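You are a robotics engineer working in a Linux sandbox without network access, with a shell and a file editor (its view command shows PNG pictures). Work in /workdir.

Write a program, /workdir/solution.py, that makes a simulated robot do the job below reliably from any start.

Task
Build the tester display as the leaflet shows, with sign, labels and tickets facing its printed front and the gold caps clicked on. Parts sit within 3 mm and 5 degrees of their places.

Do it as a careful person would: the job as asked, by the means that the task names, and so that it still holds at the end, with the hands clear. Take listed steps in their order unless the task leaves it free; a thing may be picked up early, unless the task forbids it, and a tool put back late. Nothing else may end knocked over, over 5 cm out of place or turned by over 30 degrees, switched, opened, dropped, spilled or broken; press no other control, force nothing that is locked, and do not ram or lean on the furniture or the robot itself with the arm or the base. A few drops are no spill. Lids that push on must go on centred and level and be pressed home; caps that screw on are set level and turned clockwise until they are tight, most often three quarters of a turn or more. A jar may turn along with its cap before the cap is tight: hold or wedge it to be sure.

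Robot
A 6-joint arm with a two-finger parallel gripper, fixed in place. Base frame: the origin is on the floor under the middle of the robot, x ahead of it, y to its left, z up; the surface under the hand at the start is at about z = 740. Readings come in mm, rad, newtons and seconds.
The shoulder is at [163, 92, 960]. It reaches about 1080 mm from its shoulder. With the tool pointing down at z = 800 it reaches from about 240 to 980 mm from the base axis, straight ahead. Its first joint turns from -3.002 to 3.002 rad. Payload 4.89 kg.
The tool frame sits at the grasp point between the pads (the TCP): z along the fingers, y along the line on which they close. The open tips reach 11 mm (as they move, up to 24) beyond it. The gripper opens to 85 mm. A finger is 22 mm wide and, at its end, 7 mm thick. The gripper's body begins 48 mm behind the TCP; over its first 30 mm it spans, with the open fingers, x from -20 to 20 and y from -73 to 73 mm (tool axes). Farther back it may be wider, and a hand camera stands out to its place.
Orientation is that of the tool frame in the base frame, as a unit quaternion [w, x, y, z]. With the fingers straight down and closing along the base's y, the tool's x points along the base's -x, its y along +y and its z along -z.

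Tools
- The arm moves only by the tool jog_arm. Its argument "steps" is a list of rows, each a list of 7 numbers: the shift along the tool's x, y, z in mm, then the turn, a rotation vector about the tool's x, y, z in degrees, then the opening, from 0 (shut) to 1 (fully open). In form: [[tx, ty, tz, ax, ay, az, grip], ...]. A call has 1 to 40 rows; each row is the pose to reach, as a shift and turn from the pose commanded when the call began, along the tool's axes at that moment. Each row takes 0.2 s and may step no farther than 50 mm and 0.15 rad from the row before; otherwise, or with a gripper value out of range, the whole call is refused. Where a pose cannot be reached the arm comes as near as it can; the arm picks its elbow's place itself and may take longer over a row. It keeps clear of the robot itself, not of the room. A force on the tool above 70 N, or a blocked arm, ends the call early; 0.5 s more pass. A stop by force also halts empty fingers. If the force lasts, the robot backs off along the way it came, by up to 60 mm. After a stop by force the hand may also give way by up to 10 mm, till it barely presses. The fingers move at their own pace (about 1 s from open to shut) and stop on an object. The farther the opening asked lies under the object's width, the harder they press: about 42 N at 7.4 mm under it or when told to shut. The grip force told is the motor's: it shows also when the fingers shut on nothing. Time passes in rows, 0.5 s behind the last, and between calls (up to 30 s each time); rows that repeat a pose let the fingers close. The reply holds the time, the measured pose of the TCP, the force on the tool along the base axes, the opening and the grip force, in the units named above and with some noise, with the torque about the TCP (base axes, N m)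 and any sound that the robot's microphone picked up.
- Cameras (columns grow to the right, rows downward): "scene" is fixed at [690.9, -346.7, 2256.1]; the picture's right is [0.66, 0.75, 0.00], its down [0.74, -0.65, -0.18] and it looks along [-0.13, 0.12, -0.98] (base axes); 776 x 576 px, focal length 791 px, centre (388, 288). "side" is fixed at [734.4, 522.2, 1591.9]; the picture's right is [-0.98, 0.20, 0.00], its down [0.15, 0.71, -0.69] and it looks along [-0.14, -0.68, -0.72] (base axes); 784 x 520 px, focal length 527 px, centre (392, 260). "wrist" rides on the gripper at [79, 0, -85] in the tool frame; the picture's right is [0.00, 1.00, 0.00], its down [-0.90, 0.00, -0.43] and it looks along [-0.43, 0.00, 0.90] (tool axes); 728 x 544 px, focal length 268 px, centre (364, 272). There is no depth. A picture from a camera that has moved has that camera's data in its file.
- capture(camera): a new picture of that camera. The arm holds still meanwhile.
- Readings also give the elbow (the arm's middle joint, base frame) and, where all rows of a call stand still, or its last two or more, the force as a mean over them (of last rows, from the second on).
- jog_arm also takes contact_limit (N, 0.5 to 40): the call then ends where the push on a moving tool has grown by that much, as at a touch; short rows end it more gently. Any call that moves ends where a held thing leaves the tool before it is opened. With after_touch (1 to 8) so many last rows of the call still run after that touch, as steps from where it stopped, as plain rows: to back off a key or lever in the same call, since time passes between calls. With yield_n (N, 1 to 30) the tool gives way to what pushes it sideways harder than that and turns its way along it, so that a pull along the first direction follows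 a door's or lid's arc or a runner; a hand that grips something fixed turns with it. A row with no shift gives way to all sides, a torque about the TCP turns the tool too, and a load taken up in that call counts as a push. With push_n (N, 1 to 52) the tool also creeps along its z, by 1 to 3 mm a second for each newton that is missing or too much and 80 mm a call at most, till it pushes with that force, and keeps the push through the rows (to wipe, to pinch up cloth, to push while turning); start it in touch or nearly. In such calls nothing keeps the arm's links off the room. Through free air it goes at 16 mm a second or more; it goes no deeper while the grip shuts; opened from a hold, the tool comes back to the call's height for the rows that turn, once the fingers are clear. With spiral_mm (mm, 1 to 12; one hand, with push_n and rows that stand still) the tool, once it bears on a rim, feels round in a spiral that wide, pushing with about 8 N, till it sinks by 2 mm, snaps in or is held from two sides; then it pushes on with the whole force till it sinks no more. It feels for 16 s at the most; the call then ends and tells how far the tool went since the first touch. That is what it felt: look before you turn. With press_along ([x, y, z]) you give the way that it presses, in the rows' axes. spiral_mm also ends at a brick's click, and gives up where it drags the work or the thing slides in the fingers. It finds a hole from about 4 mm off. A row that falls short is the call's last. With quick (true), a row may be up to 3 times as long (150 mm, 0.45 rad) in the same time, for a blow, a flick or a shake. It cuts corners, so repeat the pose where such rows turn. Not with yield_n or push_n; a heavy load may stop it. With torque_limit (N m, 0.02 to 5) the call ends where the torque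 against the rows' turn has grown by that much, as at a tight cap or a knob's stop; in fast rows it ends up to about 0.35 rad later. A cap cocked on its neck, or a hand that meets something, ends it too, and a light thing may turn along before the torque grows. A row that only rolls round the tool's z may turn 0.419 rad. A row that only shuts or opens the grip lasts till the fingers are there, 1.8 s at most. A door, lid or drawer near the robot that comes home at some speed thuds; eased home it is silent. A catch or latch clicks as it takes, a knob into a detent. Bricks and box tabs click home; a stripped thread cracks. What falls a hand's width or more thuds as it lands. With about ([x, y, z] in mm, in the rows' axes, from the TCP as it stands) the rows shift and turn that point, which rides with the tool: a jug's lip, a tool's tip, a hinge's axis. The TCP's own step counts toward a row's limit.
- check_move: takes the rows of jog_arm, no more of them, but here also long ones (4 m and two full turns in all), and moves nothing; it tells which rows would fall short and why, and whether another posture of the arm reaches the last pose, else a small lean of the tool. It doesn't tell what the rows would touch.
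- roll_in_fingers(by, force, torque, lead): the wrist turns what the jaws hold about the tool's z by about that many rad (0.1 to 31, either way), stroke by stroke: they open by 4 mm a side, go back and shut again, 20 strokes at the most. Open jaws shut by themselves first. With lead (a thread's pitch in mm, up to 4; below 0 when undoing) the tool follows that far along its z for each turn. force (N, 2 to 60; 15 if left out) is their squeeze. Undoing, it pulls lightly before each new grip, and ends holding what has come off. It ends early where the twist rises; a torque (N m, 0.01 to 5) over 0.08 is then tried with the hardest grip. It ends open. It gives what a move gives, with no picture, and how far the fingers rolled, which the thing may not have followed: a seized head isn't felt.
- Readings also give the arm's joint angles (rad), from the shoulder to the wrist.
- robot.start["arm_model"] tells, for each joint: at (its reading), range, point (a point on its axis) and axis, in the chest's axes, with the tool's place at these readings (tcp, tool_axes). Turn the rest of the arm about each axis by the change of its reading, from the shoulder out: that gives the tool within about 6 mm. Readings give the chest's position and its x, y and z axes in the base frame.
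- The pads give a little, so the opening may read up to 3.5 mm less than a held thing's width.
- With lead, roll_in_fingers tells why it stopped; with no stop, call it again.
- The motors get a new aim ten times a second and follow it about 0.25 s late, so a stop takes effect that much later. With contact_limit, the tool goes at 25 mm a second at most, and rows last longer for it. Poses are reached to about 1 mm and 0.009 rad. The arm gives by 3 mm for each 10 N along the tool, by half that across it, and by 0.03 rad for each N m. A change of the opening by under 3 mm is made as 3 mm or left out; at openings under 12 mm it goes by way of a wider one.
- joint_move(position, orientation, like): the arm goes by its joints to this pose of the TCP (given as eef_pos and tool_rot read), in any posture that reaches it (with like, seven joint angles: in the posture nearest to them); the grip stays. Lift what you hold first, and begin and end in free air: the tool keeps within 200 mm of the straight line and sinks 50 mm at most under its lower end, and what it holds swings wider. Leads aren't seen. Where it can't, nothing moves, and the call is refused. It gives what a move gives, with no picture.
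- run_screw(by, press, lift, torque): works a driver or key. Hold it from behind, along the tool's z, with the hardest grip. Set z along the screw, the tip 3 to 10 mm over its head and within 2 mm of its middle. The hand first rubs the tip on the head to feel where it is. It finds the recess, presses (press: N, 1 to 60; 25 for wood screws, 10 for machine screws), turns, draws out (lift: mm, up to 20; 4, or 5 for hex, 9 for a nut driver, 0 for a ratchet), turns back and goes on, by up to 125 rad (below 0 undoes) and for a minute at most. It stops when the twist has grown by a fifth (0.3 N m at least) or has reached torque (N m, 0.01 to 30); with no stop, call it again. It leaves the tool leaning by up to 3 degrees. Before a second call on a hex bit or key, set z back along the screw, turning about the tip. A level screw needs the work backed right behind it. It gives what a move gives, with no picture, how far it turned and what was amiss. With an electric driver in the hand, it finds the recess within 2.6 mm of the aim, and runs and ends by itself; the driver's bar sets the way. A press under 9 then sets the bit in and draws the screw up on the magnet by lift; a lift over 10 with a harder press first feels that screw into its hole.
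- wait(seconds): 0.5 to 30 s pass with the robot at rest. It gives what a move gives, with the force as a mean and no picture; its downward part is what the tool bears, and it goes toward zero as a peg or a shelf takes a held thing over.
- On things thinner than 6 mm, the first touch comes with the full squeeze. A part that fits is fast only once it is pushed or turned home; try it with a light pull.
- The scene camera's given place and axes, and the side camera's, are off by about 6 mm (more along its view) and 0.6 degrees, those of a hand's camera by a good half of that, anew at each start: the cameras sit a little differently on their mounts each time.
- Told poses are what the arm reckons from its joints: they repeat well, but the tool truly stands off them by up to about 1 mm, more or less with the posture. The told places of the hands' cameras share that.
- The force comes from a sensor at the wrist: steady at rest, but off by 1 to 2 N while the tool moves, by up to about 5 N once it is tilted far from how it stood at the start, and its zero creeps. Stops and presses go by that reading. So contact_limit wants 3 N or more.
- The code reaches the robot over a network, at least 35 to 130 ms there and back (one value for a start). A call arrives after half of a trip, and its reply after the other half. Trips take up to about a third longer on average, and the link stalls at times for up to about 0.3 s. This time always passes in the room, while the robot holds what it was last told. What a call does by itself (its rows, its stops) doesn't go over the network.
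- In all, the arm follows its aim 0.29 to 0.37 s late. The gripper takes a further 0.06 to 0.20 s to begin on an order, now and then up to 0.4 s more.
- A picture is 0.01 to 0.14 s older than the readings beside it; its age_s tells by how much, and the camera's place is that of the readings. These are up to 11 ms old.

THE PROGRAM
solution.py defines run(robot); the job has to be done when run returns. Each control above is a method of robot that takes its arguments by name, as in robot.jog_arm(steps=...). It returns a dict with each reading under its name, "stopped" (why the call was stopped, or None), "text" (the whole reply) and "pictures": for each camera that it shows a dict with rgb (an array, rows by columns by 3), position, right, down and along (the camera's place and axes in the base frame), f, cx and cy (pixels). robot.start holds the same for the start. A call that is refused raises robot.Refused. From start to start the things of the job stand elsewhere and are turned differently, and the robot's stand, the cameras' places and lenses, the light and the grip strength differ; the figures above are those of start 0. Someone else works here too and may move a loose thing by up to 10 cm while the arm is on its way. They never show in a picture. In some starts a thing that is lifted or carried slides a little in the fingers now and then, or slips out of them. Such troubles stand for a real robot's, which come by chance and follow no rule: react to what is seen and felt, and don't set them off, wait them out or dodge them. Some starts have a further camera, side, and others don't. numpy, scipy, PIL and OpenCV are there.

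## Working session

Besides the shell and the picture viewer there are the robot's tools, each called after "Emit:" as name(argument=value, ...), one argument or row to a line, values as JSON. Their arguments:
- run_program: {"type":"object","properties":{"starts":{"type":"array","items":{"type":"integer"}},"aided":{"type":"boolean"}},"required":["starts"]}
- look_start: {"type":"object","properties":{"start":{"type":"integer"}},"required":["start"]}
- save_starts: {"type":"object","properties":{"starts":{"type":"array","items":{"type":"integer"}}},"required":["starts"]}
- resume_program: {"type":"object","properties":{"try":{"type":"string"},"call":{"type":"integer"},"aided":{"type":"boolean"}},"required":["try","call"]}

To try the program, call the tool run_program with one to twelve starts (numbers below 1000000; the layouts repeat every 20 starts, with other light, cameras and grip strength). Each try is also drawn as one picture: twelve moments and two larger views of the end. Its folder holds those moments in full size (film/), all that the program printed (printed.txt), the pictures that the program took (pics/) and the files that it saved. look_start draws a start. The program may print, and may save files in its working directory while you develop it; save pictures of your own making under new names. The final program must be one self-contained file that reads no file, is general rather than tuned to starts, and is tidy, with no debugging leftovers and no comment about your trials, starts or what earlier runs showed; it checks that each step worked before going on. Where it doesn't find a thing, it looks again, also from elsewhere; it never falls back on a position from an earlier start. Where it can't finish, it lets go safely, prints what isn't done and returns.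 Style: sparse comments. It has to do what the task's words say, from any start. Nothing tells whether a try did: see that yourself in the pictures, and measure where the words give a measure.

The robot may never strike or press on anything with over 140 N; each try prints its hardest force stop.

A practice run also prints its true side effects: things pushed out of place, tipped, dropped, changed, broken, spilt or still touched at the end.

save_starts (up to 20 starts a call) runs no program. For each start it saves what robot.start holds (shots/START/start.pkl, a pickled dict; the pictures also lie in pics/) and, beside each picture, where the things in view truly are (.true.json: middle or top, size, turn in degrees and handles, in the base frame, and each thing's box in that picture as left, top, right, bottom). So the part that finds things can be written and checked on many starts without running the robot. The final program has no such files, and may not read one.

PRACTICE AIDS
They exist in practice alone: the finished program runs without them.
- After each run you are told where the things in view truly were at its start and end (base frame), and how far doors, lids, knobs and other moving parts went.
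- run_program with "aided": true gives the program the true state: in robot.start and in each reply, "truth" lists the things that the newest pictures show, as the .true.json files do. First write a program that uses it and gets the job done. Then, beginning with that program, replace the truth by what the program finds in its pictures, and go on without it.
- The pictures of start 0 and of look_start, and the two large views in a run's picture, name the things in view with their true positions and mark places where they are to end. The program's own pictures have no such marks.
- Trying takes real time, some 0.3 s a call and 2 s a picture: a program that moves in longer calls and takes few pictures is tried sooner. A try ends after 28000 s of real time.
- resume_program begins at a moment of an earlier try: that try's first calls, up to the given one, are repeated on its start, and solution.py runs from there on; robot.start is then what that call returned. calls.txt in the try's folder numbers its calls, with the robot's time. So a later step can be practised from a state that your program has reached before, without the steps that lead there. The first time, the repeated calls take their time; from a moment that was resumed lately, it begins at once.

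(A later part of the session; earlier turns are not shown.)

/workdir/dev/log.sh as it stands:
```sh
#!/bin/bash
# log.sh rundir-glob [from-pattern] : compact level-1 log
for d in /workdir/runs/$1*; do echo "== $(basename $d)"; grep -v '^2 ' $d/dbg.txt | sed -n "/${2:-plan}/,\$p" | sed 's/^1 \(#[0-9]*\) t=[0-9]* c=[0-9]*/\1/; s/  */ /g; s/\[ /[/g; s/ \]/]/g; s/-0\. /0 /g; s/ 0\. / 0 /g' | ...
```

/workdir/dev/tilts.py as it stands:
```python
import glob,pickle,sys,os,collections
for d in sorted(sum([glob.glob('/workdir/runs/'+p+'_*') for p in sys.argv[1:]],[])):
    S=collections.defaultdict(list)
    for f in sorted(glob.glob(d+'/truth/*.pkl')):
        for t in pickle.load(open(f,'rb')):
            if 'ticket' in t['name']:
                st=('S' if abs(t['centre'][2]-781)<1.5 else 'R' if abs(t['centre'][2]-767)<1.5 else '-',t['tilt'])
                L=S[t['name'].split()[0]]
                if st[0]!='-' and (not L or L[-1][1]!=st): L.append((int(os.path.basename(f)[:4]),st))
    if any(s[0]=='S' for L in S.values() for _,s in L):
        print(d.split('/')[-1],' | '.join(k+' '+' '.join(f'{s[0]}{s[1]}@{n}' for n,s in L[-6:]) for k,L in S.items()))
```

Emit:
run_program(
  starts=[240,241,242,243,244,245,246,247,248,249,250,251],
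  aided=true,
)

```text
start 240: the program ran to its end; ended at 1076 s after 628 calls; force stops 0; side effects: none; picture: runs/026_start240/film.png
truly, at the start (base frame, mm): shelf support middle [786.0, 143.0, 796.0], turned -135.0 degrees; grooved post middle [853.0, 75.0, 862.0], turned -135.0 degrees; shelf support middle [744.0, 100.0, 796.0], turned -135.0 degrees; grooved post middle [811.0, 33.0, 862.0], turned -135.0 degrees; display shelf middle [491.0, -184.0, 758.0], turned -134.0 degrees; header sign middle [873.0, -78.0, 797.0], turned -135.0 degrees; pink tester middle [418.0, -522.0, 793.0], turned -127.0 degrees; teal tester middle [510.0, -430.0, 793.0], turned -147.0 degrees; orange tester middle [373.0, -568.0, 793.0], turned -120.0 degrees; purple tester middle [464.0, -476.0, 793.0], turned -141.0 degrees; green cream pot middle [299.0, -414.0, 767.0], turned 32.0 degrees; green name ticket middle [267.0, -327.0, 767.0], turned -135.0 degrees; blue cream pot middle [444.0, -594.0, 762.0], turned 81.0 degrees; blue name ticket middle [213.0, -380.0, 767.0], turned -135.0 degrees; brown cream pot middle [359.0, -474.0, 767.0], turned 76.0 degrees; brown name ticket middle [320.0, -274.0, 767.0], turned -135.0 degrees
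truly, at the end (base frame, mm): shelf support middle [715.0, -178.0, 800.0], turned -135.0 degrees; grooved post middle [743.0, -221.0, 866.0], turned -136.0 degrees; shelf support middle [548.0, -345.0, 800.0], turned -135.0 degrees; grooved post middle [592.0, -373.0, 866.0], turned 44.0 degrees; display shelf middle [632.0, -262.0, 832.0], turned -135.0 degrees; header sign middle [668.0, -297.0, 951.0], turned -135.0 degrees; pink tester middle [689.0, -204.0, 873.0], turned -135.0 degrees; teal tester middle [651.0, -243.0, 873.0], turned -135.0 degrees; orange tester middle [613.0, -281.0, 873.0], turned -135.0 degrees; purple tester middle [575.0, -319.0, 873.0], turned -135.0 degrees; green cream pot middle [656.0, -149.0, 785.0], turned -136.0 degrees; green name ticket middle [630.0, -125.0, 781.0], turned -135.0 degrees; blue cream pot middle [611.0, -195.0, 785.0], turned -135.0 degrees; blue name ticket middle [585.0, -169.0, 781.0], turned -135.0 degrees; brown cream pot middle [566.0, -240.0, 785.0], turned -135.0 degrees; brown name ticket middle [540.0, -214.0, 781.0], turned -135.0 degrees
The display is built.

start 241: the program ran to its end; ended at 990 s after 561 calls; force stops 0; side effects: none; picture: runs/026_start241/film.png
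truly, at the start (base frame, mm): shelf support middle [822.0, 107.0, 796.0], turned -135.0 degrees; grooved post middle [889.0, 40.0, 862.0], turned -135.0 degrees; shelf support middle [779.0, 65.0, 796.0], turned -135.0 degrees; grooved post middle [846.0, -2.0, 862.0], turned -135.0 degrees; display shelf middle [532.0, -161.0, 758.0], turned -134.0 degrees; header sign middle [908.0, -113.0, 797.0], turned -135.0 degrees; pink tester middle [454.0, -557.0, 793.0], turned -127.0 degrees; teal tester middle [527.0, -466.0, 793.0], turned -61.0 degrees; orange tester middle [408.0, -603.0, 793.0], turned -120.0 degrees; purple tester middle [500.0, -511.0, 793.0], turned -141.0 degrees; green cream pot middle [389.0, -499.0, 767.0], turned -149.0 degrees; green name ticket middle [302.0, -363.0, 767.0], turned -135.0 degrees; blue cream pot middle [551.0, -555.0, 763.0], turned 62.0 degrees; blue name ticket middle [249.0, -416.0, 767.0], turned -135.0 degrees; brown cream pot middle [447.0, -420.0, 767.0], turned -64.0 degrees; brown name ticket middle [355.0, -310.0, 767.0], turned -135.0 degrees
truly, at the end (base frame, mm): shelf support middle [752.0, -214.0, 800.0], turned -135.0 degrees; grooved post middle [627.0, -408.0, 866.0], turned 45.0 degrees; shelf support middle [584.0, -381.0, 800.0], turned -135.0 degrees; grooved post middle [779.0, -256.0, 866.0], turned -135.0 degrees; display shelf middle [668.0, -298.0, 832.0], turned -135.0 degrees; header sign middle [703.0, -333.0, 951.0], turned -135.0 degrees; pink tester middle [726.0, -241.0, 873.0], turned -135.0 degrees; teal tester middle [688.0, -279.0, 873.0], turned -134.0 degrees; orange tester middle [650.0, -318.0, 873.0], turned -134.0 degrees; purple tester middle [612.0, -355.0, 873.0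], turned -134.0 degrees; green cream pot middle [691.0, -186.0, 785.0], turned -135.0 degrees; green name ticket middle [666.0, -160.0, 781.0], turned -135.0 degrees; blue cream pot middle [646.0, -231.0, 785.0], turned -134.0 degrees; blue name ticket middle [621.0, -205.0, 781.0], turned -135.0 degrees; brown cream pot middle [600.0, -276.0, 785.0], turned -134.0 degrees; brown name ticket middle [576.0, -250.0, 781.0], turned -135.0 degrees
The display is built.

start 242: the program ran to its end; ended at 1079 s after 631 calls; force stops 0; side effects: none; picture: runs/026_start242/film.png
truly, at the start (base frame, mm): shelf support middle [786.0, 72.0, 796.0], turned -135.0 degrees; grooved post middle [853.0, 5.0, 862.0], turned -135.0 degrees; shelf support middle [744.0, 30.0, 796.0], turned -135.0 degrees; grooved post middle [811.0, -38.0, 862.0], turned -135.0 degrees; display shelf middle [455.0, -230.0, 758.0], turned 31.0 degrees; header sign middle [873.0, -149.0, 797.0], turned -135.0 degrees; pink tester middle [428.0, -610.0, 793.0], turned -83.0 degrees; teal tester middle [519.0, -518.0, 793.0], turned -37.0 degrees; orange tester middle [373.0, -639.0, 793.0], turned -120.0 degrees; purple tester middle [464.0, -547.0, 793.0], turned -141.0 degrees; green cream pot middle [327.0, -550.0, 767.0], turned -128.0 degrees; green name ticket middle [266.0, -398.0, 767.0], turned -135.0 degrees; blue cream pot middle [436.0, -441.0, 767.0], turned -131.0 degrees; blue name ticket middle [213.0, -451.0, 767.0], turned -135.0 degrees; brown cream pot middle [284.0, -478.0, 767.0], turned 180.0 degrees; brown name ticket middle [320.0, -345.0, 767.0], turned -135.0 degrees
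truly, at the end (base frame, mm): shelf support middle [716.0, -249.0, 800.0], turned -135.0 degrees; grooved post middle [743.0, -292.0, 866.0], turned -135.0 degrees; shelf support middle [549.0, -416.0, 800.0], turned -135.0 degrees; grooved post middle [591.0, -443.0, 866.0], turned 45.0 degrees; display shelf middle [633.0, -333.0, 832.0], turned 45.0 degrees; header sign middle [667.0, -367.0, 951.0], turned -135.0 degrees; pink tester middle [690.0, -276.0, 873.0], turned -134.0 degrees; teal tester middle [652.0, -314.0, 873.0], turned -135.0 degrees; orange tester middle [614.0, -353.0, 873.0], turned -135.0 degrees; purple tester middle [576.0, -390.0, 873.0], turned -135.0 degrees; green cream pot middle [656.0, -221.0, 785.0], turned -135.0 degrees; green name ticket middle [630.0, -195.0, 781.0], turned -135.0 degrees; blue cream pot middle [612.0, -266.0, 785.0], turned -135.0 degrees; blue name ticket middle [585.0, -240.0, 781.0], turned -135.0 degrees; brown cream pot middle [567.0, -311.0, 785.0], turned -135.0 degrees; brown name ticket middle [540.0, -286.0, 781.0], turned -135.0 degrees
The display is built.

start 243: the program ran to its end; ended at 1175 s after 713 calls; force stops 0; side effects: none; picture: runs/026_start243/film.png
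truly, at the start (base frame, mm): shelf support middle [786.0, 72.0, 796.0], turned -135.0 degrees; grooved post middle [853.0, 5.0, 862.0], turned -135.0 degrees; shelf support middle [744.0, 30.0, 796.0], turned -135.0 degrees; grooved post middle [811.0, -37.0, 862.0], turned -135.0 degrees; display shelf middle [518.0, -218.0, 758.0], turned -137.0 degrees; header sign middle [873.0, -149.0, 797.0], turned -135.0 degrees; pink tester middle [419.0, -593.0, 793.0], turned -127.0 degrees; teal tester middle [522.0, -515.0, 793.0], turned 70.0 degrees; orange tester middle [373.0, -639.0, 793.0], turned -120.0 degrees; purple tester middle [465.0, -547.0, 793.0], turned -141.0 degrees; green cream pot middle [327.0, -550.0, 767.0], turned -128.0 degrees; green name ticket middle [267.0, -398.0, 767.0], turned -135.0 degrees; blue cream pot middle [370.0, -366.0, 767.0], turned 128.0 degrees; blue name ticket middle [214.0, -451.0, 767.0], turned -135.0 degrees; brown cream pot middle [408.0, -513.0, 767.0], turned 145.0 degrees; brown name ticket middle [320.0, -345.0, 767.0], turned -135.0 degrees
truly, at the end (base frame, mm): shelf support middle [716.0, -249.0, 800.0], turned -135.0 degrees; grooved post middle [744.0, -292.0, 866.0], turned -135.0 degrees; shelf support middle [549.0, -415.0, 800.0], turned -135.0 degrees; grooved post middle [592.0, -444.0, 866.0], turned 45.0 degrees; display shelf middle [633.0, -333.0, 832.0], turned -135.0 degrees; header sign middle [668.0, -368.0, 951.0], turned -135.0 degrees; pink tester middle [691.0, -276.0, 873.0], turned -135.0 degrees; teal tester middle [653.0, -314.0, 873.0], turned -137.0 degrees; orange tester middle [614.0, -352.0, 873.0], turned -137.0 degrees; purple tester middle [575.0, -390.0, 873.0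], turned -136.0 degrees; green cream pot middle [656.0, -220.0, 785.0], turned -136.0 degrees; green name ticket middle [631.0, -195.0, 781.0], turned -135.0 degrees; blue cream pot middle [612.0, -266.0, 785.0], turned -135.0 degrees; blue name ticket middle [586.0, -240.0, 781.0], turned -135.0 degrees; brown cream pot middle [566.0, -310.0, 785.0], turned -135.0 degrees; brown name ticket middle [540.0, -285.0, 781.0], turned -135.0 degrees
The display is built.

start 244: the program ran to its end; ended at 988 s after 586 calls; force stops 0; side effects: none; picture: runs/026_start244/film.png
truly, at the start (base frame, mm): shelf support middle [892.0, -34.0, 796.0], turned -135.0 degrees; grooved post middle [960.0, -101.0, 862.0], turned -135.0 degrees; shelf support middle [850.0, -76.0, 796.0], turned -135.0 degrees; grooved post middle [917.0, -144.0, 862.0], turned -135.0 degrees; display shelf middle [622.0, -285.0, 758.0], turned -129.0 degrees; header sign middle [979.0, -255.0, 797.0], turned -135.0 degrees; pink tester middle [525.0, -699.0, 793.0], turned -127.0 degrees; teal tester middle [600.0, -607.0, 793.0], turned -101.0 degrees; orange tester middle [479.0, -745.0, 793.0], turned -120.0 degrees; purple tester middle [571.0, -653.0, 793.0], turned -141.0 degrees; green cream pot middle [433.0, -656.0, 767.0], turned -128.0 degrees; green name ticket middle [373.0, -504.0, 767.0], turned -135.0 degrees; blue cream pot middle [665.0, -651.0, 763.0], turned -78.0 degrees; blue name ticket middle [320.0, -557.0, 767.0], turned -135.0 degrees; brown cream pot middle [489.0, -600.0, 767.0], turned -129.0 degrees; brown name ticket middle [426.0, -451.0, 767.0], turned -135.0 degrees
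truly, at the end (base frame, mm): shelf support middle [822.0, -355.0, 800.0], turned -135.0 degrees; grooved post middle [698.0, -550.0, 866.0], turned 45.0 degrees; shelf support middle [655.0, -522.0, 800.0], turned -135.0 degrees; grooved post middle [849.0, -398.0, 866.0], turned -135.0 degrees; display shelf middle [738.0, -438.0, 832.0], turned -135.0 degrees; header sign middle [774.0, -474.0, 951.0], turned -135.0 degrees; pink tester middle [796.0, -381.0, 873.0], turned -134.0 degrees; teal tester middle [758.0, -420.0, 873.0], turned -136.0 degrees; orange tester middle [720.0, -458.0, 873.0], turned -135.0 degrees; purple tester middle [682.0, -496.0, 873.0], turned -136.0 degrees; green cream pot middle [762.0, -327.0, 785.0], turned -135.0 degrees; green name ticket middle [736.0, -301.0, 781.0], turned -135.0 degrees; blue cream pot middle [717.0, -371.0, 785.0], turned -135.0 degrees; blue name ticket middle [691.0, -346.0, 781.0], turned -135.0 degrees; brown cream pot middle [672.0, -417.0, 785.0], turned -135.0 degrees; brown name ticket middle [646.0, -391.0, 781.0], turned -135.0 degrees
The display is built.

start 245: the program ran to its end; ended at 1164 s after 713 calls; force stops 0; side effects: none; picture: runs/026_start245/film.png
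truly, at the start (base frame, mm): shelf support middle [822.0, -34.0, 796.0], turned -135.0 degrees; grooved post middle [889.0, -101.0, 862.0], turned -135.0 degrees; shelf support middle [779.0, -76.0, 796.0], turned -135.0 degrees; grooved post middle [846.0, -144.0, 862.0], turned -135.0 degrees; display shelf middle [532.0, -303.0, 758.0], turned -133.0 degrees; header sign middle [908.0, -255.0, 797.0], turned -135.0 degrees; pink tester middle [454.0, -699.0, 793.0], turned -127.0 degrees; teal tester middle [558.0, -617.0, 793.0], turned -64.0 degrees; orange tester middle [408.0, -745.0, 793.0], turned -120.0 degrees; purple tester middle [500.0, -653.0, 793.0], turned -141.0 degrees; green cream pot middle [362.0, -656.0, 767.0], turned -128.0 degrees; green name ticket middle [302.0, -504.0, 767.0], turned -135.0 degrees; blue cream pot middle [434.0, -501.0, 767.0], turned -141.0 degrees; blue name ticket middle [249.0, -557.0, 767.0], turned -135.0 degrees; brown cream pot middle [429.0, -623.0, 767.0], turned -85.0 degrees; brown name ticket middle [355.0, -451.0, 767.0], turned -135.0 degrees
truly, at the end (base frame, mm): shelf support middle [584.0, -522.0, 800.0], turned -135.0 degrees; grooved post middle [627.0, -550.0, 866.0], turned 45.0 degrees; shelf support middle [751.0, -355.0, 800.0], turned -135.0 degrees; grooved post middle [779.0, -398.0, 866.0], turned -135.0 degrees; display shelf middle [668.0, -439.0, 832.0], turned -135.0 degrees; header sign middle [702.0, -474.0, 951.0], turned -135.0 degrees; pink tester middle [725.0, -382.0, 873.0], turned -134.0 degrees; teal tester middle [687.0, -421.0, 873.0], turned -136.0 degrees; orange tester middle [649.0, -459.0, 873.0], turned -136.0 degrees; purple tester middle [610.0, -496.0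, 873.0], turned -136.0 degrees; green cream pot middle [692.0, -327.0, 785.0], turned -135.0 degrees; green name ticket middle [666.0, -301.0, 781.0], turned -135.0 degrees; blue cream pot middle [646.0, -372.0, 785.0], turned -135.0 degrees; blue name ticket middle [620.0, -347.0, 781.0], turned -135.0 degrees; brown cream pot middle [601.0, -417.0, 785.0], turned -135.0 degrees; brown name ticket middle [575.0, -392.0, 781.0], turned -135.0 degrees
Not done: the right cap hasn't clicked.

start 246: the program ran to its end; ended at 1106 s after 624 calls; force stops 0; side effects: none; picture: runs/026_start246/film.png
truly, at the start (base frame, mm): shelf support middle [963.0, 107.0, 796.0], turned -135.0 degrees; grooved post middle [1030.0, 40.0, 862.0], turned -135.0 degrees; shelf support middle [921.0, 65.0, 796.0], turned -135.0 degrees; grooved post middle [988.0, -2.0, 862.0], turned -135.0 degrees; display shelf middle [673.0, -161.0, 758.0], turned -133.0 degrees; header sign middle [1050.0, -113.0, 797.0], turned -135.0 degrees; pink tester middle [595.0, -557.0, 793.0], turned -127.0 degrees; teal tester middle [710.0, -467.0, 793.0], turned 153.0 degrees; orange tester middle [549.0, -603.0, 793.0], turned -120.0 degrees; purple tester middle [641.0, -511.0, 793.0], turned -141.0 degrees; green cream pot middle [517.0, -535.0, 767.0], turned 131.0 degrees; green name ticket middle [443.0, -363.0, 767.0], turned -135.0 degrees; blue cream pot middle [590.0, -349.0, 767.0], turned 9.0 degrees; blue name ticket middle [390.0, -416.0, 767.0], turned -135.0 degrees; brown cream pot middle [498.0, -438.0, 767.0], turned 47.0 degrees; brown name ticket middle [496.0, -310.0, 767.0], turned -135.0 degrees
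truly, at the end (base frame, mm): shelf support middle [893.0, -214.0, 800.0], turned -135.0 degrees; grooved post middle [768.0, -408.0, 866.0], turned 46.0 degrees; shelf support middle [725.0, -380.0, 800.0], turned -135.0 degrees; grooved post middle [920.0, -256.0, 866.0], turned -136.0 degrees; display shelf middle [809.0, -297.0, 832.0], turned -135.0 degrees; header sign middle [844.0, -333.0, 951.0], turned -135.0 degrees; pink tester middle [867.0, -240.0, 873.0], turned -135.0 degrees; teal tester middle [828.0, -278.0, 873.0], turned -135.0 degrees; orange tester middle [790.0, -317.0, 873.0], turned -135.0 degrees; purple tester middle [751.0, -354.0, 873.0], turned -135.0 degrees; green cream pot middle [832.0, -186.0, 785.0], turned -134.0 degrees; green name ticket middle [807.0, -160.0, 781.0], turned -135.0 degrees; blue cream pot middle [787.0, -230.0, 785.0], turned -134.0 degrees; blue name ticket middle [762.0, -205.0, 781.0], turned -135.0 degrees; brown cream pot middle [742.0, -275.0, 785.0], turned -136.0 degrees; brown name ticket middle [717.0, -250.0, 781.0], turned -135.0 degrees
The display is built.

start 247: the program ran to its end; ended at 1008 s after 592 calls; force stops 0; side effects: none; picture: runs/026_start247/film.png
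truly, at the start (base frame, mm): shelf support middle [822.0, 107.0, 796.0], turned -135.0 degrees; grooved post middle [889.0, 40.0, 862.0], turned -135.0 degrees; shelf support middle [779.0, 65.0, 796.0], turned -135.0 degrees; grooved post middle [846.0, -2.0, 862.0], turned -135.0 degrees; display shelf middle [467.0, -172.0, 758.0], turned -129.0 degrees; header sign middle [908.0, -113.0, 797.0], turned -135.0 degrees; pink tester middle [454.0, -557.0, 793.0], turned -127.0 degrees; teal tester middle [525.0, -468.0, 793.0], turned 140.0 degrees; orange tester middle [408.0, -603.0, 793.0], turned -120.0 degrees; purple tester middle [500.0, -511.0, 793.0], turned -141.0 degrees; green cream pot middle [399.0, -501.0, 767.0], turned 81.0 degrees; green name ticket middle [302.0, -363.0, 767.0], turned -135.0 degrees; blue cream pot middle [486.0, -426.0, 767.0], turned -67.0 degrees; blue name ticket middle [249.0, -416.0, 767.0], turned -135.0 degrees; brown cream pot middle [339.0, -422.0, 767.0], turned -93.0 degrees; brown name ticket middle [355.0, -310.0, 767.0], turned -135.0 degrees
truly, at the end (base frame, mm): shelf support middle [751.0, -214.0, 800.0], turned -135.0 degrees; grooved post middle [779.0, -257.0, 866.0], turned -136.0 degrees; shelf support middle [584.0, -381.0, 800.0], turned -135.0 degrees; grooved post middle [627.0, -408.0, 866.0], turned 45.0 degrees; display shelf middle [668.0, -298.0, 832.0], turned -135.0 degrees; header sign middle [703.0, -333.0, 951.0], turned -135.0 degrees; pink tester middle [726.0, -240.0, 873.0], turned -135.0 degrees; teal tester middle [687.0, -279.0, 873.0], turned -136.0 degrees; orange tester middle [650.0, -317.0, 873.0], turned -134.0 degrees; purple tester middle [611.0, -356.0, 873.0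], turned -136.0 degrees; green cream pot middle [693.0, -185.0, 785.0], turned -136.0 degrees; green name ticket middle [665.0, -158.0, 781.0], turned -135.0 degrees; blue cream pot middle [646.0, -230.0, 785.0], turned -135.0 degrees; blue name ticket middle [620.0, -205.0, 781.0], turned -135.0 degrees; brown cream pot middle [601.0, -275.0, 785.0], turned -136.0 degrees; brown name ticket middle [574.0, -249.0, 781.0], turned -135.0 degrees
The display is built.

start 248: the program ran to its end; ended at 1246 s after 750 calls; force stops 0; side effects: none; picture: runs/026_start248/film.png
truly, at the start (base frame, mm): shelf support middle [963.0, 107.0, 796.0], turned -135.0 degrees; grooved post middle [1030.0, 40.0, 862.0], turned -135.0 degrees; shelf support middle [921.0, 65.0, 796.0], turned -135.0 degrees; grooved post middle [988.0, -2.0, 862.0], turned -135.0 degrees; display shelf middle [661.0, -190.0, 758.0], turned -144.0 degrees; header sign middle [1049.0, -114.0, 797.0], turned -135.0 degrees; pink tester middle [595.0, -557.0, 793.0], turned -127.0 degrees; teal tester middle [687.0, -465.0, 793.0], turned -147.0 degrees; orange tester middle [534.0, -602.0, 793.0], turned -154.0 degrees; purple tester middle [641.0, -511.0, 793.0], turned -141.0 degrees; green cream pot middle [470.0, -424.0, 767.0], turned -124.0 degrees; green name ticket middle [443.0, -363.0, 767.0], turned -135.0 degrees; blue cream pot middle [410.0, -478.0, 767.0], turned -104.0 degrees; blue name ticket middle [390.0, -416.0, 767.0], turned -135.0 degrees; brown cream pot middle [579.0, -421.0, 767.0], turned -33.0 degrees; brown name ticket middle [496.0, -310.0, 767.0], turned -135.0 degrees
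truly, at the end (base frame, mm): shelf support middle [892.0, -214.0, 800.0], turned -135.0 degrees; grooved post middle [768.0, -408.0, 866.0], turned 45.0 degrees; shelf support middle [726.0, -381.0, 800.0], turned -135.0 degrees; grooved post middle [920.0, -256.0, 866.0], turned -135.0 degrees; display shelf middle [809.0, -297.0, 832.0], turned -135.0 degrees; header sign middle [844.0, -333.0, 951.0], turned -135.0 degrees; pink tester middle [866.0, -239.0, 873.0], turned -135.0 degrees; teal tester middle [828.0, -278.0, 873.0], turned -135.0 degrees; orange tester middle [791.0, -317.0, 873.0], turned -136.0 degrees; purple tester middle [752.0, -355.0, 873.0], turned -136.0 degrees; green cream pot middle [834.0, -185.0, 785.0], turned -135.0 degrees; green name ticket middle [806.0, -159.0, 781.0], turned -135.0 degrees; blue cream pot middle [788.0, -230.0, 785.0], turned -134.0 degrees; blue name ticket middle [761.0, -204.0, 781.0], turned -135.0 degrees; brown cream pot middle [742.0, -275.0, 785.0], turned -135.0 degrees; brown name ticket middle [717.0, -250.0, 781.0], turned -135.0 degrees
The display is built.

start 249: the program ran to its end; ended at 883 s after 541 calls; force stops 0; side effects: none; picture: runs/026_start249/film.png
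truly, at the start (base frame, mm): shelf support middle [963.0, 107.0, 796.0], turned -135.0 degrees; grooved post middle [1030.0, 40.0, 862.0], turned -135.0 degrees; shelf support middle [921.0, 65.0, 796.0], turned -135.0 degrees; grooved post middle [988.0, -2.0, 862.0], turned -135.0 degrees; display shelf middle [706.0, -152.0, 758.0], turned 53.0 degrees; header sign middle [1049.0, -114.0, 797.0], turned -135.0 degrees; pink tester middle [579.0, -547.0, 793.0], turned 122.0 degrees; teal tester middle [687.0, -465.0, 793.0], turned -147.0 degrees; orange tester middle [549.0, -603.0, 793.0], turned -120.0 degrees; purple tester middle [641.0, -511.0, 793.0], turned -141.0 degrees; green cream pot middle [471.0, -420.0, 767.0], turned 153.0 degrees; green name ticket middle [443.0, -363.0, 767.0], turned -135.0 degrees; blue cream pot middle [600.0, -369.0, 767.0], turned -45.0 degrees; blue name ticket middle [390.0, -416.0, 767.0], turned -135.0 degrees; brown cream pot middle [582.0, -446.0, 767.0], turned 178.0 degrees; brown name ticket middle [496.0, -310.0, 767.0], turned -135.0 degrees
truly, at the end (base frame, mm): shelf support middle [892.0, -214.0, 800.0], turned -135.0 degrees; grooved post middle [768.0, -409.0, 866.0], turned 45.0 degrees; shelf support middle [726.0, -381.0, 800.0], turned -135.0 degrees; grooved post middle [920.0, -257.0, 866.0], turned -135.0 degrees; display shelf middle [809.0, -298.0, 832.0], turned 45.0 degrees; header sign middle [844.0, -332.0, 951.0], turned -135.0 degrees; pink tester middle [867.0, -241.0, 873.0], turned -135.0 degrees; teal tester middle [829.0, -280.0, 873.0], turned -135.0 degrees; orange tester middle [791.0, -317.0, 873.0], turned -134.0 degrees; purple tester middle [753.0, -355.0, 873.0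], turned -135.0 degrees; green cream pot middle [833.0, -186.0, 785.0], turned -136.0 degrees; green name ticket middle [807.0, -160.0, 781.0], turned -135.0 degrees; blue cream pot middle [789.0, -231.0, 785.0], turned -135.0 degrees; blue name ticket middle [762.0, -205.0, 781.0], turned -135.0 degrees; brown cream pot middle [743.0, -276.0, 785.0], turned -134.0 degrees; brown name ticket middle [717.0, -250.0, 781.0], turned -135.0 degrees
The display is built.

start 250: the program ran to its end; ended at 992 s after 619 calls; force stops 0; side effects: none; picture: runs/026_start250/film.png
truly, at the start (base frame, mm): shelf support middle [857.0, 72.0, 796.0], turned -135.0 degrees; grooved post middle [924.0, 5.0, 862.0], turned -135.0 degrees; shelf support middle [815.0, 30.0, 796.0], turned -135.0 degrees; grooved post middle [882.0, -37.0, 862.0], turned -135.0 degrees; display shelf middle [567.0, -197.0, 758.0], turned -133.0 degrees; header sign middle [943.0, -149.0, 797.0], turned -135.0 degrees; pink tester middle [489.0, -593.0, 793.0], turned -127.0 degrees; teal tester middle [581.0, -501.0, 793.0], turned -147.0 degrees; orange tester middle [450.0, -634.0, 793.0], turned 47.0 degrees; purple tester middle [530.0, -555.0, 793.0], turned -105.0 degrees; green cream pot middle [397.0, -550.0, 767.0], turned -128.0 degrees; green name ticket middle [337.0, -398.0, 767.0], turned -135.0 degrees; blue cream pot middle [430.0, -366.0, 767.0], turned 20.0 degrees; blue name ticket middle [284.0, -451.0, 767.0], turned -135.0 degrees; brown cream pot middle [373.0, -466.0, 767.0], turned -139.0 degrees; brown name ticket middle [390.0, -345.0, 767.0], turned -135.0 degrees
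truly, at the end (base frame, mm): shelf support middle [619.0, -416.0, 800.0], turned -135.0 degrees; grooved post middle [662.0, -444.0, 866.0], turned 46.0 degrees; shelf support middle [786.0, -249.0, 800.0], turned -135.0 degrees; grooved post middle [814.0, -292.0, 866.0], turned -135.0 degrees; display shelf middle [703.0, -332.0, 832.0], turned -135.0 degrees; header sign middle [738.0, -368.0, 951.0], turned -135.0 degrees; pink tester middle [760.0, -275.0, 873.0], turned -133.0 degrees; teal tester middle [722.0, -313.0, 873.0], turned -136.0 degrees; orange tester middle [684.0, -352.0, 873.0], turned -135.0 degrees; purple tester middle [646.0, -389.0, 873.0], turned -136.0 degrees; green cream pot middle [726.0, -220.0, 785.0], turned -136.0 degrees; green name ticket middle [701.0, -195.0, 781.0], turned -135.0 degrees; blue cream pot middle [681.0, -266.0, 785.0], turned -135.0 degrees; blue name ticket middle [656.0, -240.0, 781.0], turned -135.0 degrees; brown cream pot middle [637.0, -310.0, 785.0], turned -135.0 degrees; brown name ticket middle [610.0, -286.0, 781.0], turned -135.0 degrees
The display is built.

start 251: the program ran to its end; ended at 2787 s after 797 calls; force stops 0; side effects: none; picture: runs/026_start251/film.png
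truly, at the start (base frame, mm): shelf support middle [786.0, 72.0, 796.0], turned -135.0 degrees; grooved post middle [853.0, 5.0, 862.0], turned -135.0 degrees; shelf support middle [744.0, 30.0, 796.0], turned -135.0 degrees; grooved post middle [811.0, -38.0, 862.0], turned -135.0 degrees; display shelf middle [520.0, -173.0, 758.0], turned 47.0 degrees; header sign middle [873.0, -149.0, 797.0], turned -135.0 degrees; pink tester middle [418.0, -593.0, 793.0], turned -127.0 degrees; teal tester middle [510.0, -501.0, 793.0], turned -147.0 degrees; orange tester middle [373.0, -639.0, 793.0], turned -120.0 degrees; purple tester middle [478.0, -542.0, 793.0], turned 120.0 degrees; green cream pot middle [354.0, -572.0, 767.0], turned -10.0 degrees; green name ticket middle [266.0, -398.0, 767.0], turned -135.0 degrees; blue cream pot middle [436.0, -441.0, 767.0], turned -131.0 degrees; blue name ticket middle [213.0, -451.0, 767.0], turned -135.0 degrees; brown cream pot middle [264.0, -476.0, 767.0], turned 35.0 degrees; brown name ticket middle [320.0, -345.0, 767.0], turned -135.0 degrees
truly, at the end (base frame, mm): shelf support middle [786.0, 72.0, 796.0], turned -135.0 degrees; grooved post middle [591.0, -444.0, 866.0], turned 45.0 degrees; shelf support middle [744.0, 30.0, 796.0], turned -135.0 degrees; grooved post middle [743.0, -292.0, 866.0], turned -135.0 degrees; display shelf middle [520.0, -173.0, 758.0], turned 47.0 degrees; header sign middle [873.0, -149.0, 797.0], turned -135.0 degrees; pink tester middle [418.0, -593.0, 793.0], turned -127.0 degrees; teal tester middle [510.0, -501.0, 793.0], turned -147.0 degrees; orange tester middle [373.0, -639.0, 793.0], turned -120.0 degrees; purple tester middle [478.0, -542.0, 793.0], turned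 120.0 degrees; green cream pot middle [354.0, -572.0, 767.0], turned -10.0 degrees; green name ticket middle [266.0, -398.0, 767.0], turned -135.0 degrees; blue cream pot middle [436.0, -441.0, 767.0], turned -131.0 degrees; blue name ticket middle [213.0, -451.0, 767.0], turned -135.0 degrees; brown cream pot middle [264.0, -476.0, 767.0], turned 35.0 degrees; brown name ticket middle [320.0, -345.0, 767.0], turned -135.0 degrees
Stopped: the sign can't be put in its place.
Not done: the sign is not in its place; the left cap is not in its place; the right cap is not in its place; the left support is not in its place; the right support is not in its place; the shelf is n
```

```bash
cd /workdir; python3 dev/tilts.py 026 | cut -c1-220; for s in 240 241 242 243 244 245 246 247 248 249 250; do echo "== $s"; grep PRINT runs/026_start$s/dbg.txt | cut -d' ' -f2,6- | cut -c1-120 | head -12; done
```

```text
026_start240 green R0@1 S3@497 | blue R0@1 S3@537 | brown R0@1 S3@568
026_start241 green R0@1 S4@445 | blue R0@1 S5@478 S3@514 | brown R0@1 S4@547
026_start242 green R0@1 S3@512 | blue R0@1 S2@582 | brown R0@1 S3@611
026_start243 green R0@1 S4@485 S3@523 | blue R0@1 S4@559 S2@593 | brown R0@1 S5@625 S3@694
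026_start244 green R0@1 S2@456 | blue R0@1 S3@495 | brown R0@1 S7@536 S3@572
026_start245 green R0@1 S3@509 S2@550 | blue R0@1 S3@582 | brown R0@1 S3@619
026_start246 green R0@1 S4@479 S2@514 | blue R0@1 S3@542 | brown R0@1 S6@574 S3@610
026_start247 green R0@1 S3@503 | blue R0@1 S3@537 | brown R0@1 S4@578
026_start248 green R0@1 S3@578 S5@615 | blue R0@1 S4@644 S3@681 | brown R0@1 S3@710
026_start249 green R0@1 S3@455 | blue R0@1 S3@489 | brown R0@1 S3@521
026_start250 green R0@1 S3@464 | blue R0@1 S3@515 | brown R0@1 S4@554 S2@599
== 240
#574 The brown ticket isn't quite in its place.
#628 The display is built.
== 241
#484 The blue ticket isn't quite in its place.
#561 The display is built.
== 242
#148 At the right cap: the right cap isn't in the fingers as it should be.
#518 The green ticket isn't quite in its place.
#631 The display is built.
== 243
#347 At the blue pot: the brown ticket isn't where it was.
#491 The green ticket isn't quite in its place.
#565 The blue ticket isn't quite in its place.
#644 The brown ticket isn't quite in its place.
#713 The display is built.
== 244
#144 The right cap hasn't clicked.
#542 The brown ticket isn't quite in its place.
#586 The display is built.
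== 245
#172 The left cap hasn't clicked.
#203 The right cap hasn't clicked.
#216 The right cap hasn't clicked.
#515 The green ticket isn't quite in its place.
#644 The right cap hasn't clicked.
#659 The right cap hasn't clicked.
#684 The right cap hasn't clicked.
#696 The right cap hasn't clicked.
#713 Not done: the right cap hasn't clicked.
== 246
#355 At the brown pot: the brown pot isn't where it was.
#485 The green ticket isn't quite in its place.
#580 The brown ticket isn't quite in its place.
#624 The display is built.
== 247
#156 The right cap hasn't clicked.
#323 At the green pot: the green pot isn't where it was.
#406 At the brown pot: a move stopped (stopped in row 7: the held thing left the tool; the co.
#592 The display is built.
== 248
#142 The left cap hasn't clicked.
#273 At the pink tester: a move stopped (stopped in row 19: the held thing left the tool; the c.
#356 At the teal tester: the brown pot isn't where it was.
#584 The green ticket isn't quite in its place.
#650 The blue ticket isn't quite in its place.
#750 The display is built.
== 249
#143 The left cap hasn't clicked.
#541 The display is built.
== 250
#560 The brown ticket isn't quite in its place.
#619 The display is built.
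```

```bash
cd /workdir; cat dev/ev.sh dev/rng.sh; dev/ev.sh 026_start251 "#" | cut -c1-170 | head -90
```

```text
#!/bin/bash
# ev.sh rundir [from-pattern] : only the eventful lines
W=${W:-140} /workdir/dev/log.sh $1 "${2:-INJECT}" | grep -E "^==|INJECT|TROUBLE|GAVE|PRINT The|searched|blobs|nudge|no plan|goal None|set down|touched|UNSEEN|again${X:+|$X}"
#!/bin/bash
# rng.sh rundir lo hi [exclude-pattern] : log lines of a call range
awk -v lo=$2 -v hi=$3 '{n=substr($2,2)+0; if (n>=lo && n<=hi) print}' /workdir/runs/$1/dbg.txt | grep -Ev "${4:-again|neighbour|PRINT At|^2 .* base }" | sed 's/^. //; s/t=[0-9]* c=[0-9]* //; s/  */ /g; s/\[ /[/g; s/ \]/]/g; s/-0\. /0 /g; s/ 0\. / 0 /g' | cut -c1-${W:-150} | head -${N:-60}
== 026_start251
#30 blobs [[0.44 [-349. 197. 11.]] [0.02 [-444. -153. 29.]]]
#66 blobs [[0.44 [-348. 196. 11.]] [0.03 [-443. -148. 33.]] [0.00 [-440. 148. 28.]]]
#76 searched sign [-306.15 124.68 47.95] 0.00 0.32
#87 searched sign [-306.18 124.6 47.89] 0.00 0.32
#98 searched sign [-306.28 126.92 47.45] 3.14 0.20
#109 searched sign [-306.37 126.46 48.06] 3.02 0.31
#167 blobs [[0.45 [-334. 191. 11.]] [0.02 [-443. -152. 30.]] [0.00 [-218. 170. 13.]] [0.00 [-435. 190. -4.]]]
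#177 searched sign [-344.01 130.03 47.66] 178.64 0.15
#188 searched sign [-343.07 129.21 47.21] 179.70 0.12
#199 searched sign [-343.93 132.97 47.65] 3.51 0.17
#210 searched sign [-346.04 130.45 47.82] 178.06 0.16
#222 blobs [[0.46 [-318. 201. 10.]] [0.00 [-448. 160. 28.]] [0.00 [-400. 165. 28.]]]
#232 searched sign [-306.35 124.83 47.72] 0.00 0.30
#243 searched sign [-306.2 126.77 47.71] 3.02 0.35
#254 searched sign [-306.29 126.65 47.58] 3.38 0.32
#255 TROUBLE the sign isn't to be found
#271 again steel cup 0.68
#271 blobs [[0.45 [-332. 192. 11.]] [0.02 [-443. -151. 30.]] [0.00 [-433. 168. 25.]] [0.00 [-437. 190. -7.]]]
#317 blobs [[0.45 [-336. 193. 11.]] [0.02 [-218. 180. 6.]] [0.02 [-443. -151. 30.]] [0.00 [-427. 162. 31.]]]
#327 searched sign [-306.24 126.82 47.54] 3.11 0.32
#338 searched sign [-306.17 126.72 47.76] 3.03 0.31
#349 searched sign [-306.23 126.24 47.53] 3.70 0.25
#360 searched sign [-306.18 127.14 47.11] 3.47 0.34
#361 TROUBLE the sign isn't to be found
#377 blobs [[0.45 [-336. 183. 12.]] [0.02 [-443. -154. 30.]] [0.00 [-393. 183. 0.]]]
#412 blobs [[0.46 [-324. 190. 11.]] [0.02 [-443. -149. 33.]] [0.00 [-390. 125. 28.]]]
#422 searched sign [-306.17 126.64 47.51] 3.00 0.21
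#433 searched sign [-306.18 124.53 47.7] 0.00 0.30
#444 searched sign [-306.28 126.99 47.51] 3.49 0.34
#455 searched sign [-306.24 126.73 47.75] 3.02 0.27
#456 TROUBLE the sign isn't to be found
#472 blobs [[0.45 [-333. 190. 11.]] [0.02 [-443. -153. 29.]] [0.00 [-438. 190. -7.]] [0.00 [-440. 150. 28.]]]
#482 searched sign [-306.14 126.76 47.79] 3.06 0.34
#493 searched sign [-306.18 124.62 47.78] 0.00 0.32
#504 searched sign [-306.32 127.09 47.16] 3.80 0.31
#515 searched sign [-306.5 126.68 47.75] 3.20 0.33
#527 blobs [[0.46 [-317. 202. 10.]] [0.00 [-438. -165. 23.]] [0.00 [-395. 195. -7.]] [0.00 [-440. 150. 28.]]]
#537 searched sign [-306.13 126.83 47.5] 3.01 0.30
#548 searched sign [-306.13 126.67 47.7] 3.07 0.31
#559 searched sign [-306.15 127.04 47.87] 3.31 0.33
#570 searched sign [-306.33 126.66 47.64] 3.19 0.33
#571 TROUBLE the sign isn't to be found
#587 again steel cup 0.70
#587 blobs [[0.45 [-335. 193. 11.]] [0.02 [-443. -155. 29.]]]
#597 searched sign [-306.23 126.65 47.73] 3.06 0.33
#608 searched sign [-306.02 124.49 47.73] 0.00 0.30
#619 searched sign [-306.17 124.94 47.95] 0.00 0.35
#633 blobs [[0.45 [-336. 192. 11.]] [0.02 [-443. -155. 29.]] [0.00 [-448. 160. 28.]] [0.00 [-405. 170. 28.]]]
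#643 searched sign [-306.12 124.56 47.83] 0.00 0.31
#654 searched sign [-306.14 126.75 47.57] 3.08 0.31
#665 searched sign [-306.27 127.22 46.98] 3.49 0.35
#676 searched sign [-306.53 126.47 47.54] 3.36 0.34
#677 TROUBLE the sign isn't to be found
#693 blobs [[0.45 [-332. 192. 11.]] [0.08 [-220. 178. 9.]] [0.01 [-444. -150. 32.]]]
#703 searched sign [-306.13 124.78 47.72] 0.00 0.26
#714 searched sign [-306.25 124.47 47.67] 0.00 0.32
#725 searched sign [-306.04 126.28 47.49] 3.68 0.23
#736 searched sign [-306.32 127.09 46.87] 3.68 0.35
#750 blobs [[0.46 [-325. 195. 10.]] [0.01 [-443. -146. 37.]] [0.00 [-441. 150. 28.]] [0.00 [-390. 125. 33.]]]
#760 searched sign [-306.16 124.45 47.87] 0.00 0.33
#771 searched sign [-306.21 126.74 47.81] 3.02 0.31
#782 searched sign [-306.3 127.29 47.36] 3.58 0.37
#793 searched sign [-306.18 126.63 47.84] 3.26 0.41
#794 TROUBLE the sign isn't to be found
```

```bash
cd /workdir; N=40 dev/rng.sh 026_start251 0 77 "jog|travel"; cat dev/show.py | head -30; python3 dev/show.py 26/251 70 72 74 76
```

```text
#1 mat 0.43 [571.2 -277.28 749. 0 0. 45.]
#15 plate 0.68 [-7.99 64.43 28.05 0 0. 0.13] 0.94
#15 plate 0.56 [-7.99 64.43 28.05 0 0. 0.13] 0.94
#15 plate 0.54 [-7.99 64.43 28.05 0 0. 0.13] 0.94
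#15 plate 0.42 [-7.99 64.43 28.05 0 0. 0.13] 0.94
#20 calibration shares [0.98 0.99 1.00 1.00 1.00 1.00 0.99 1.00 1.00]
#20 calibration [-2.59 -3.34 0.43 0.06 -0.14 0.14] [617.59 -317.6 774.82 0 0 -135.05]
#20 leaflet 0.40 [322.07 254.48 -9. 0 0 -7.]
#20 plate 0.85 [-38.81 -105.04 -0.12 0 0 2.49] 1.00
#20 plate 0.84 [-38.81 -105.04 -0.12 0 0. -177.51] 1.00
#20 plate 0.71 [-38.81 -105.04 -0.11 0 0 2.49] 1.00
#20 plate 0.70 [-38.81 -105.04 -0.12 0 0 -177.51] 1.00
#20 located shelf [-38.81 -105.04 -0.12 0 0 2.49] 1.00
#20 marks shelf 0.00 0.00
#20 located left post [-341. 4.37 3.63 0 0 0.31] 0.92
#20 marks left post 1.68 0.00
#20 located right post [-401.09 4.43 3.51 0 0 0.43] 0.86
#20 marks right post 1.28 0.00
#20 located sign [-461.36 -158.47 4.41 -6.85 -0.02 0.8] 0.19
#20 marks sign 0.00 0.00
#20 located pink tester [328.77 120.24 0.81 0 0 0.] 0.93
#20 located teal tester [198.96 120.27 0.42 0 0 0.] 0.89
#20 located orange tester [393.89 120.55 0.59 0 0 0.] 0.93
#20 located purple tester [250.8 126.36 0.49 0 0. 0.] 0.92
#20 located left support [-400.94 -90.67 3.86 0 0 0.31] 0.89
#20 marks left support 0.00 0.00
#20 located right support [-340.84 -90.63 4.17 0 0 0.17] 0.91
#20 marks right support 0.00 0.00
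#20 located green pot [359.78 60.48 0.43 0 0 0.] 0.81
#20 lettering 125.75 0.62
#20 lettering 127.50 0.60
#20 lettering 124.50 0.58
#20 lettering 127.25 0.56
#20 lettering 125.75 0.54
#20 lettering 126.75 0.65
#20 located blue pot [209.1 25.36 0.08 0 0 0.] 0.83
#20 lettering 4.75 0.73
#20 located brown pot [356.08 -71.41 0.14 0 0 0.] 0.77
#20 lettering 169.75 0.72
#20 located left cap [-245.76 -95.29 0.17 0 0 0.] 0.85
"""show.py run/start n n n ... [name=part] : montage of saved views (nearest at or before n), with the truth of a part"""
exec(open('dev/h.py').read())
r=sys.argv[1]; A=[a for a in sys.argv[2:] if a.isdigit()]; names=[a for a in sys.argv[2:] if not a.isdigit()]
N=sorted(int(os.path.basename(f)[:4]) for f in glob.glob(rundir(r)+'/views/*.pkl')); ims=[]
b=bench_of(r,'before_left_post'); W=int(os.environ.get('W',480)); C=int(os.environ.get('C',3))
for a in A:
    n=max(k for k in N if k<=int(a)); v=view_at(r,n); im=cv2.resize(u8(v),(W,W*3//4),interpolation=cv2.INTER_AREA)
    cv2.putText(im,str(n),(5,20),0,0.7,(255,0,0),2); ims.append(im)
    f=rundir(r)+f'/truth/{n:04d}.pkl'
    for t in pickle.load(open(f,'rb')) if os.path.exists(f) else []:
        if any(x in t['name'] for x in names): print(n,t['name'],'mat',apply(inv(b.mat),t['centre']).round(1),'yaw',round(wrap(t['yaw']-heading(b.mat))),'tilt',t['tilt'],'tcp',apply(inv(b.mat),v.tool[:3,3]).round())
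ims+=[ims[0]*0]*(-len(ims)%C)
cv2.imwrite('/tmp/a.png',np.vstack([np.hstack(ims[i:i+C]) for i in range(0,len(ims),C)])[...,::-1])
```

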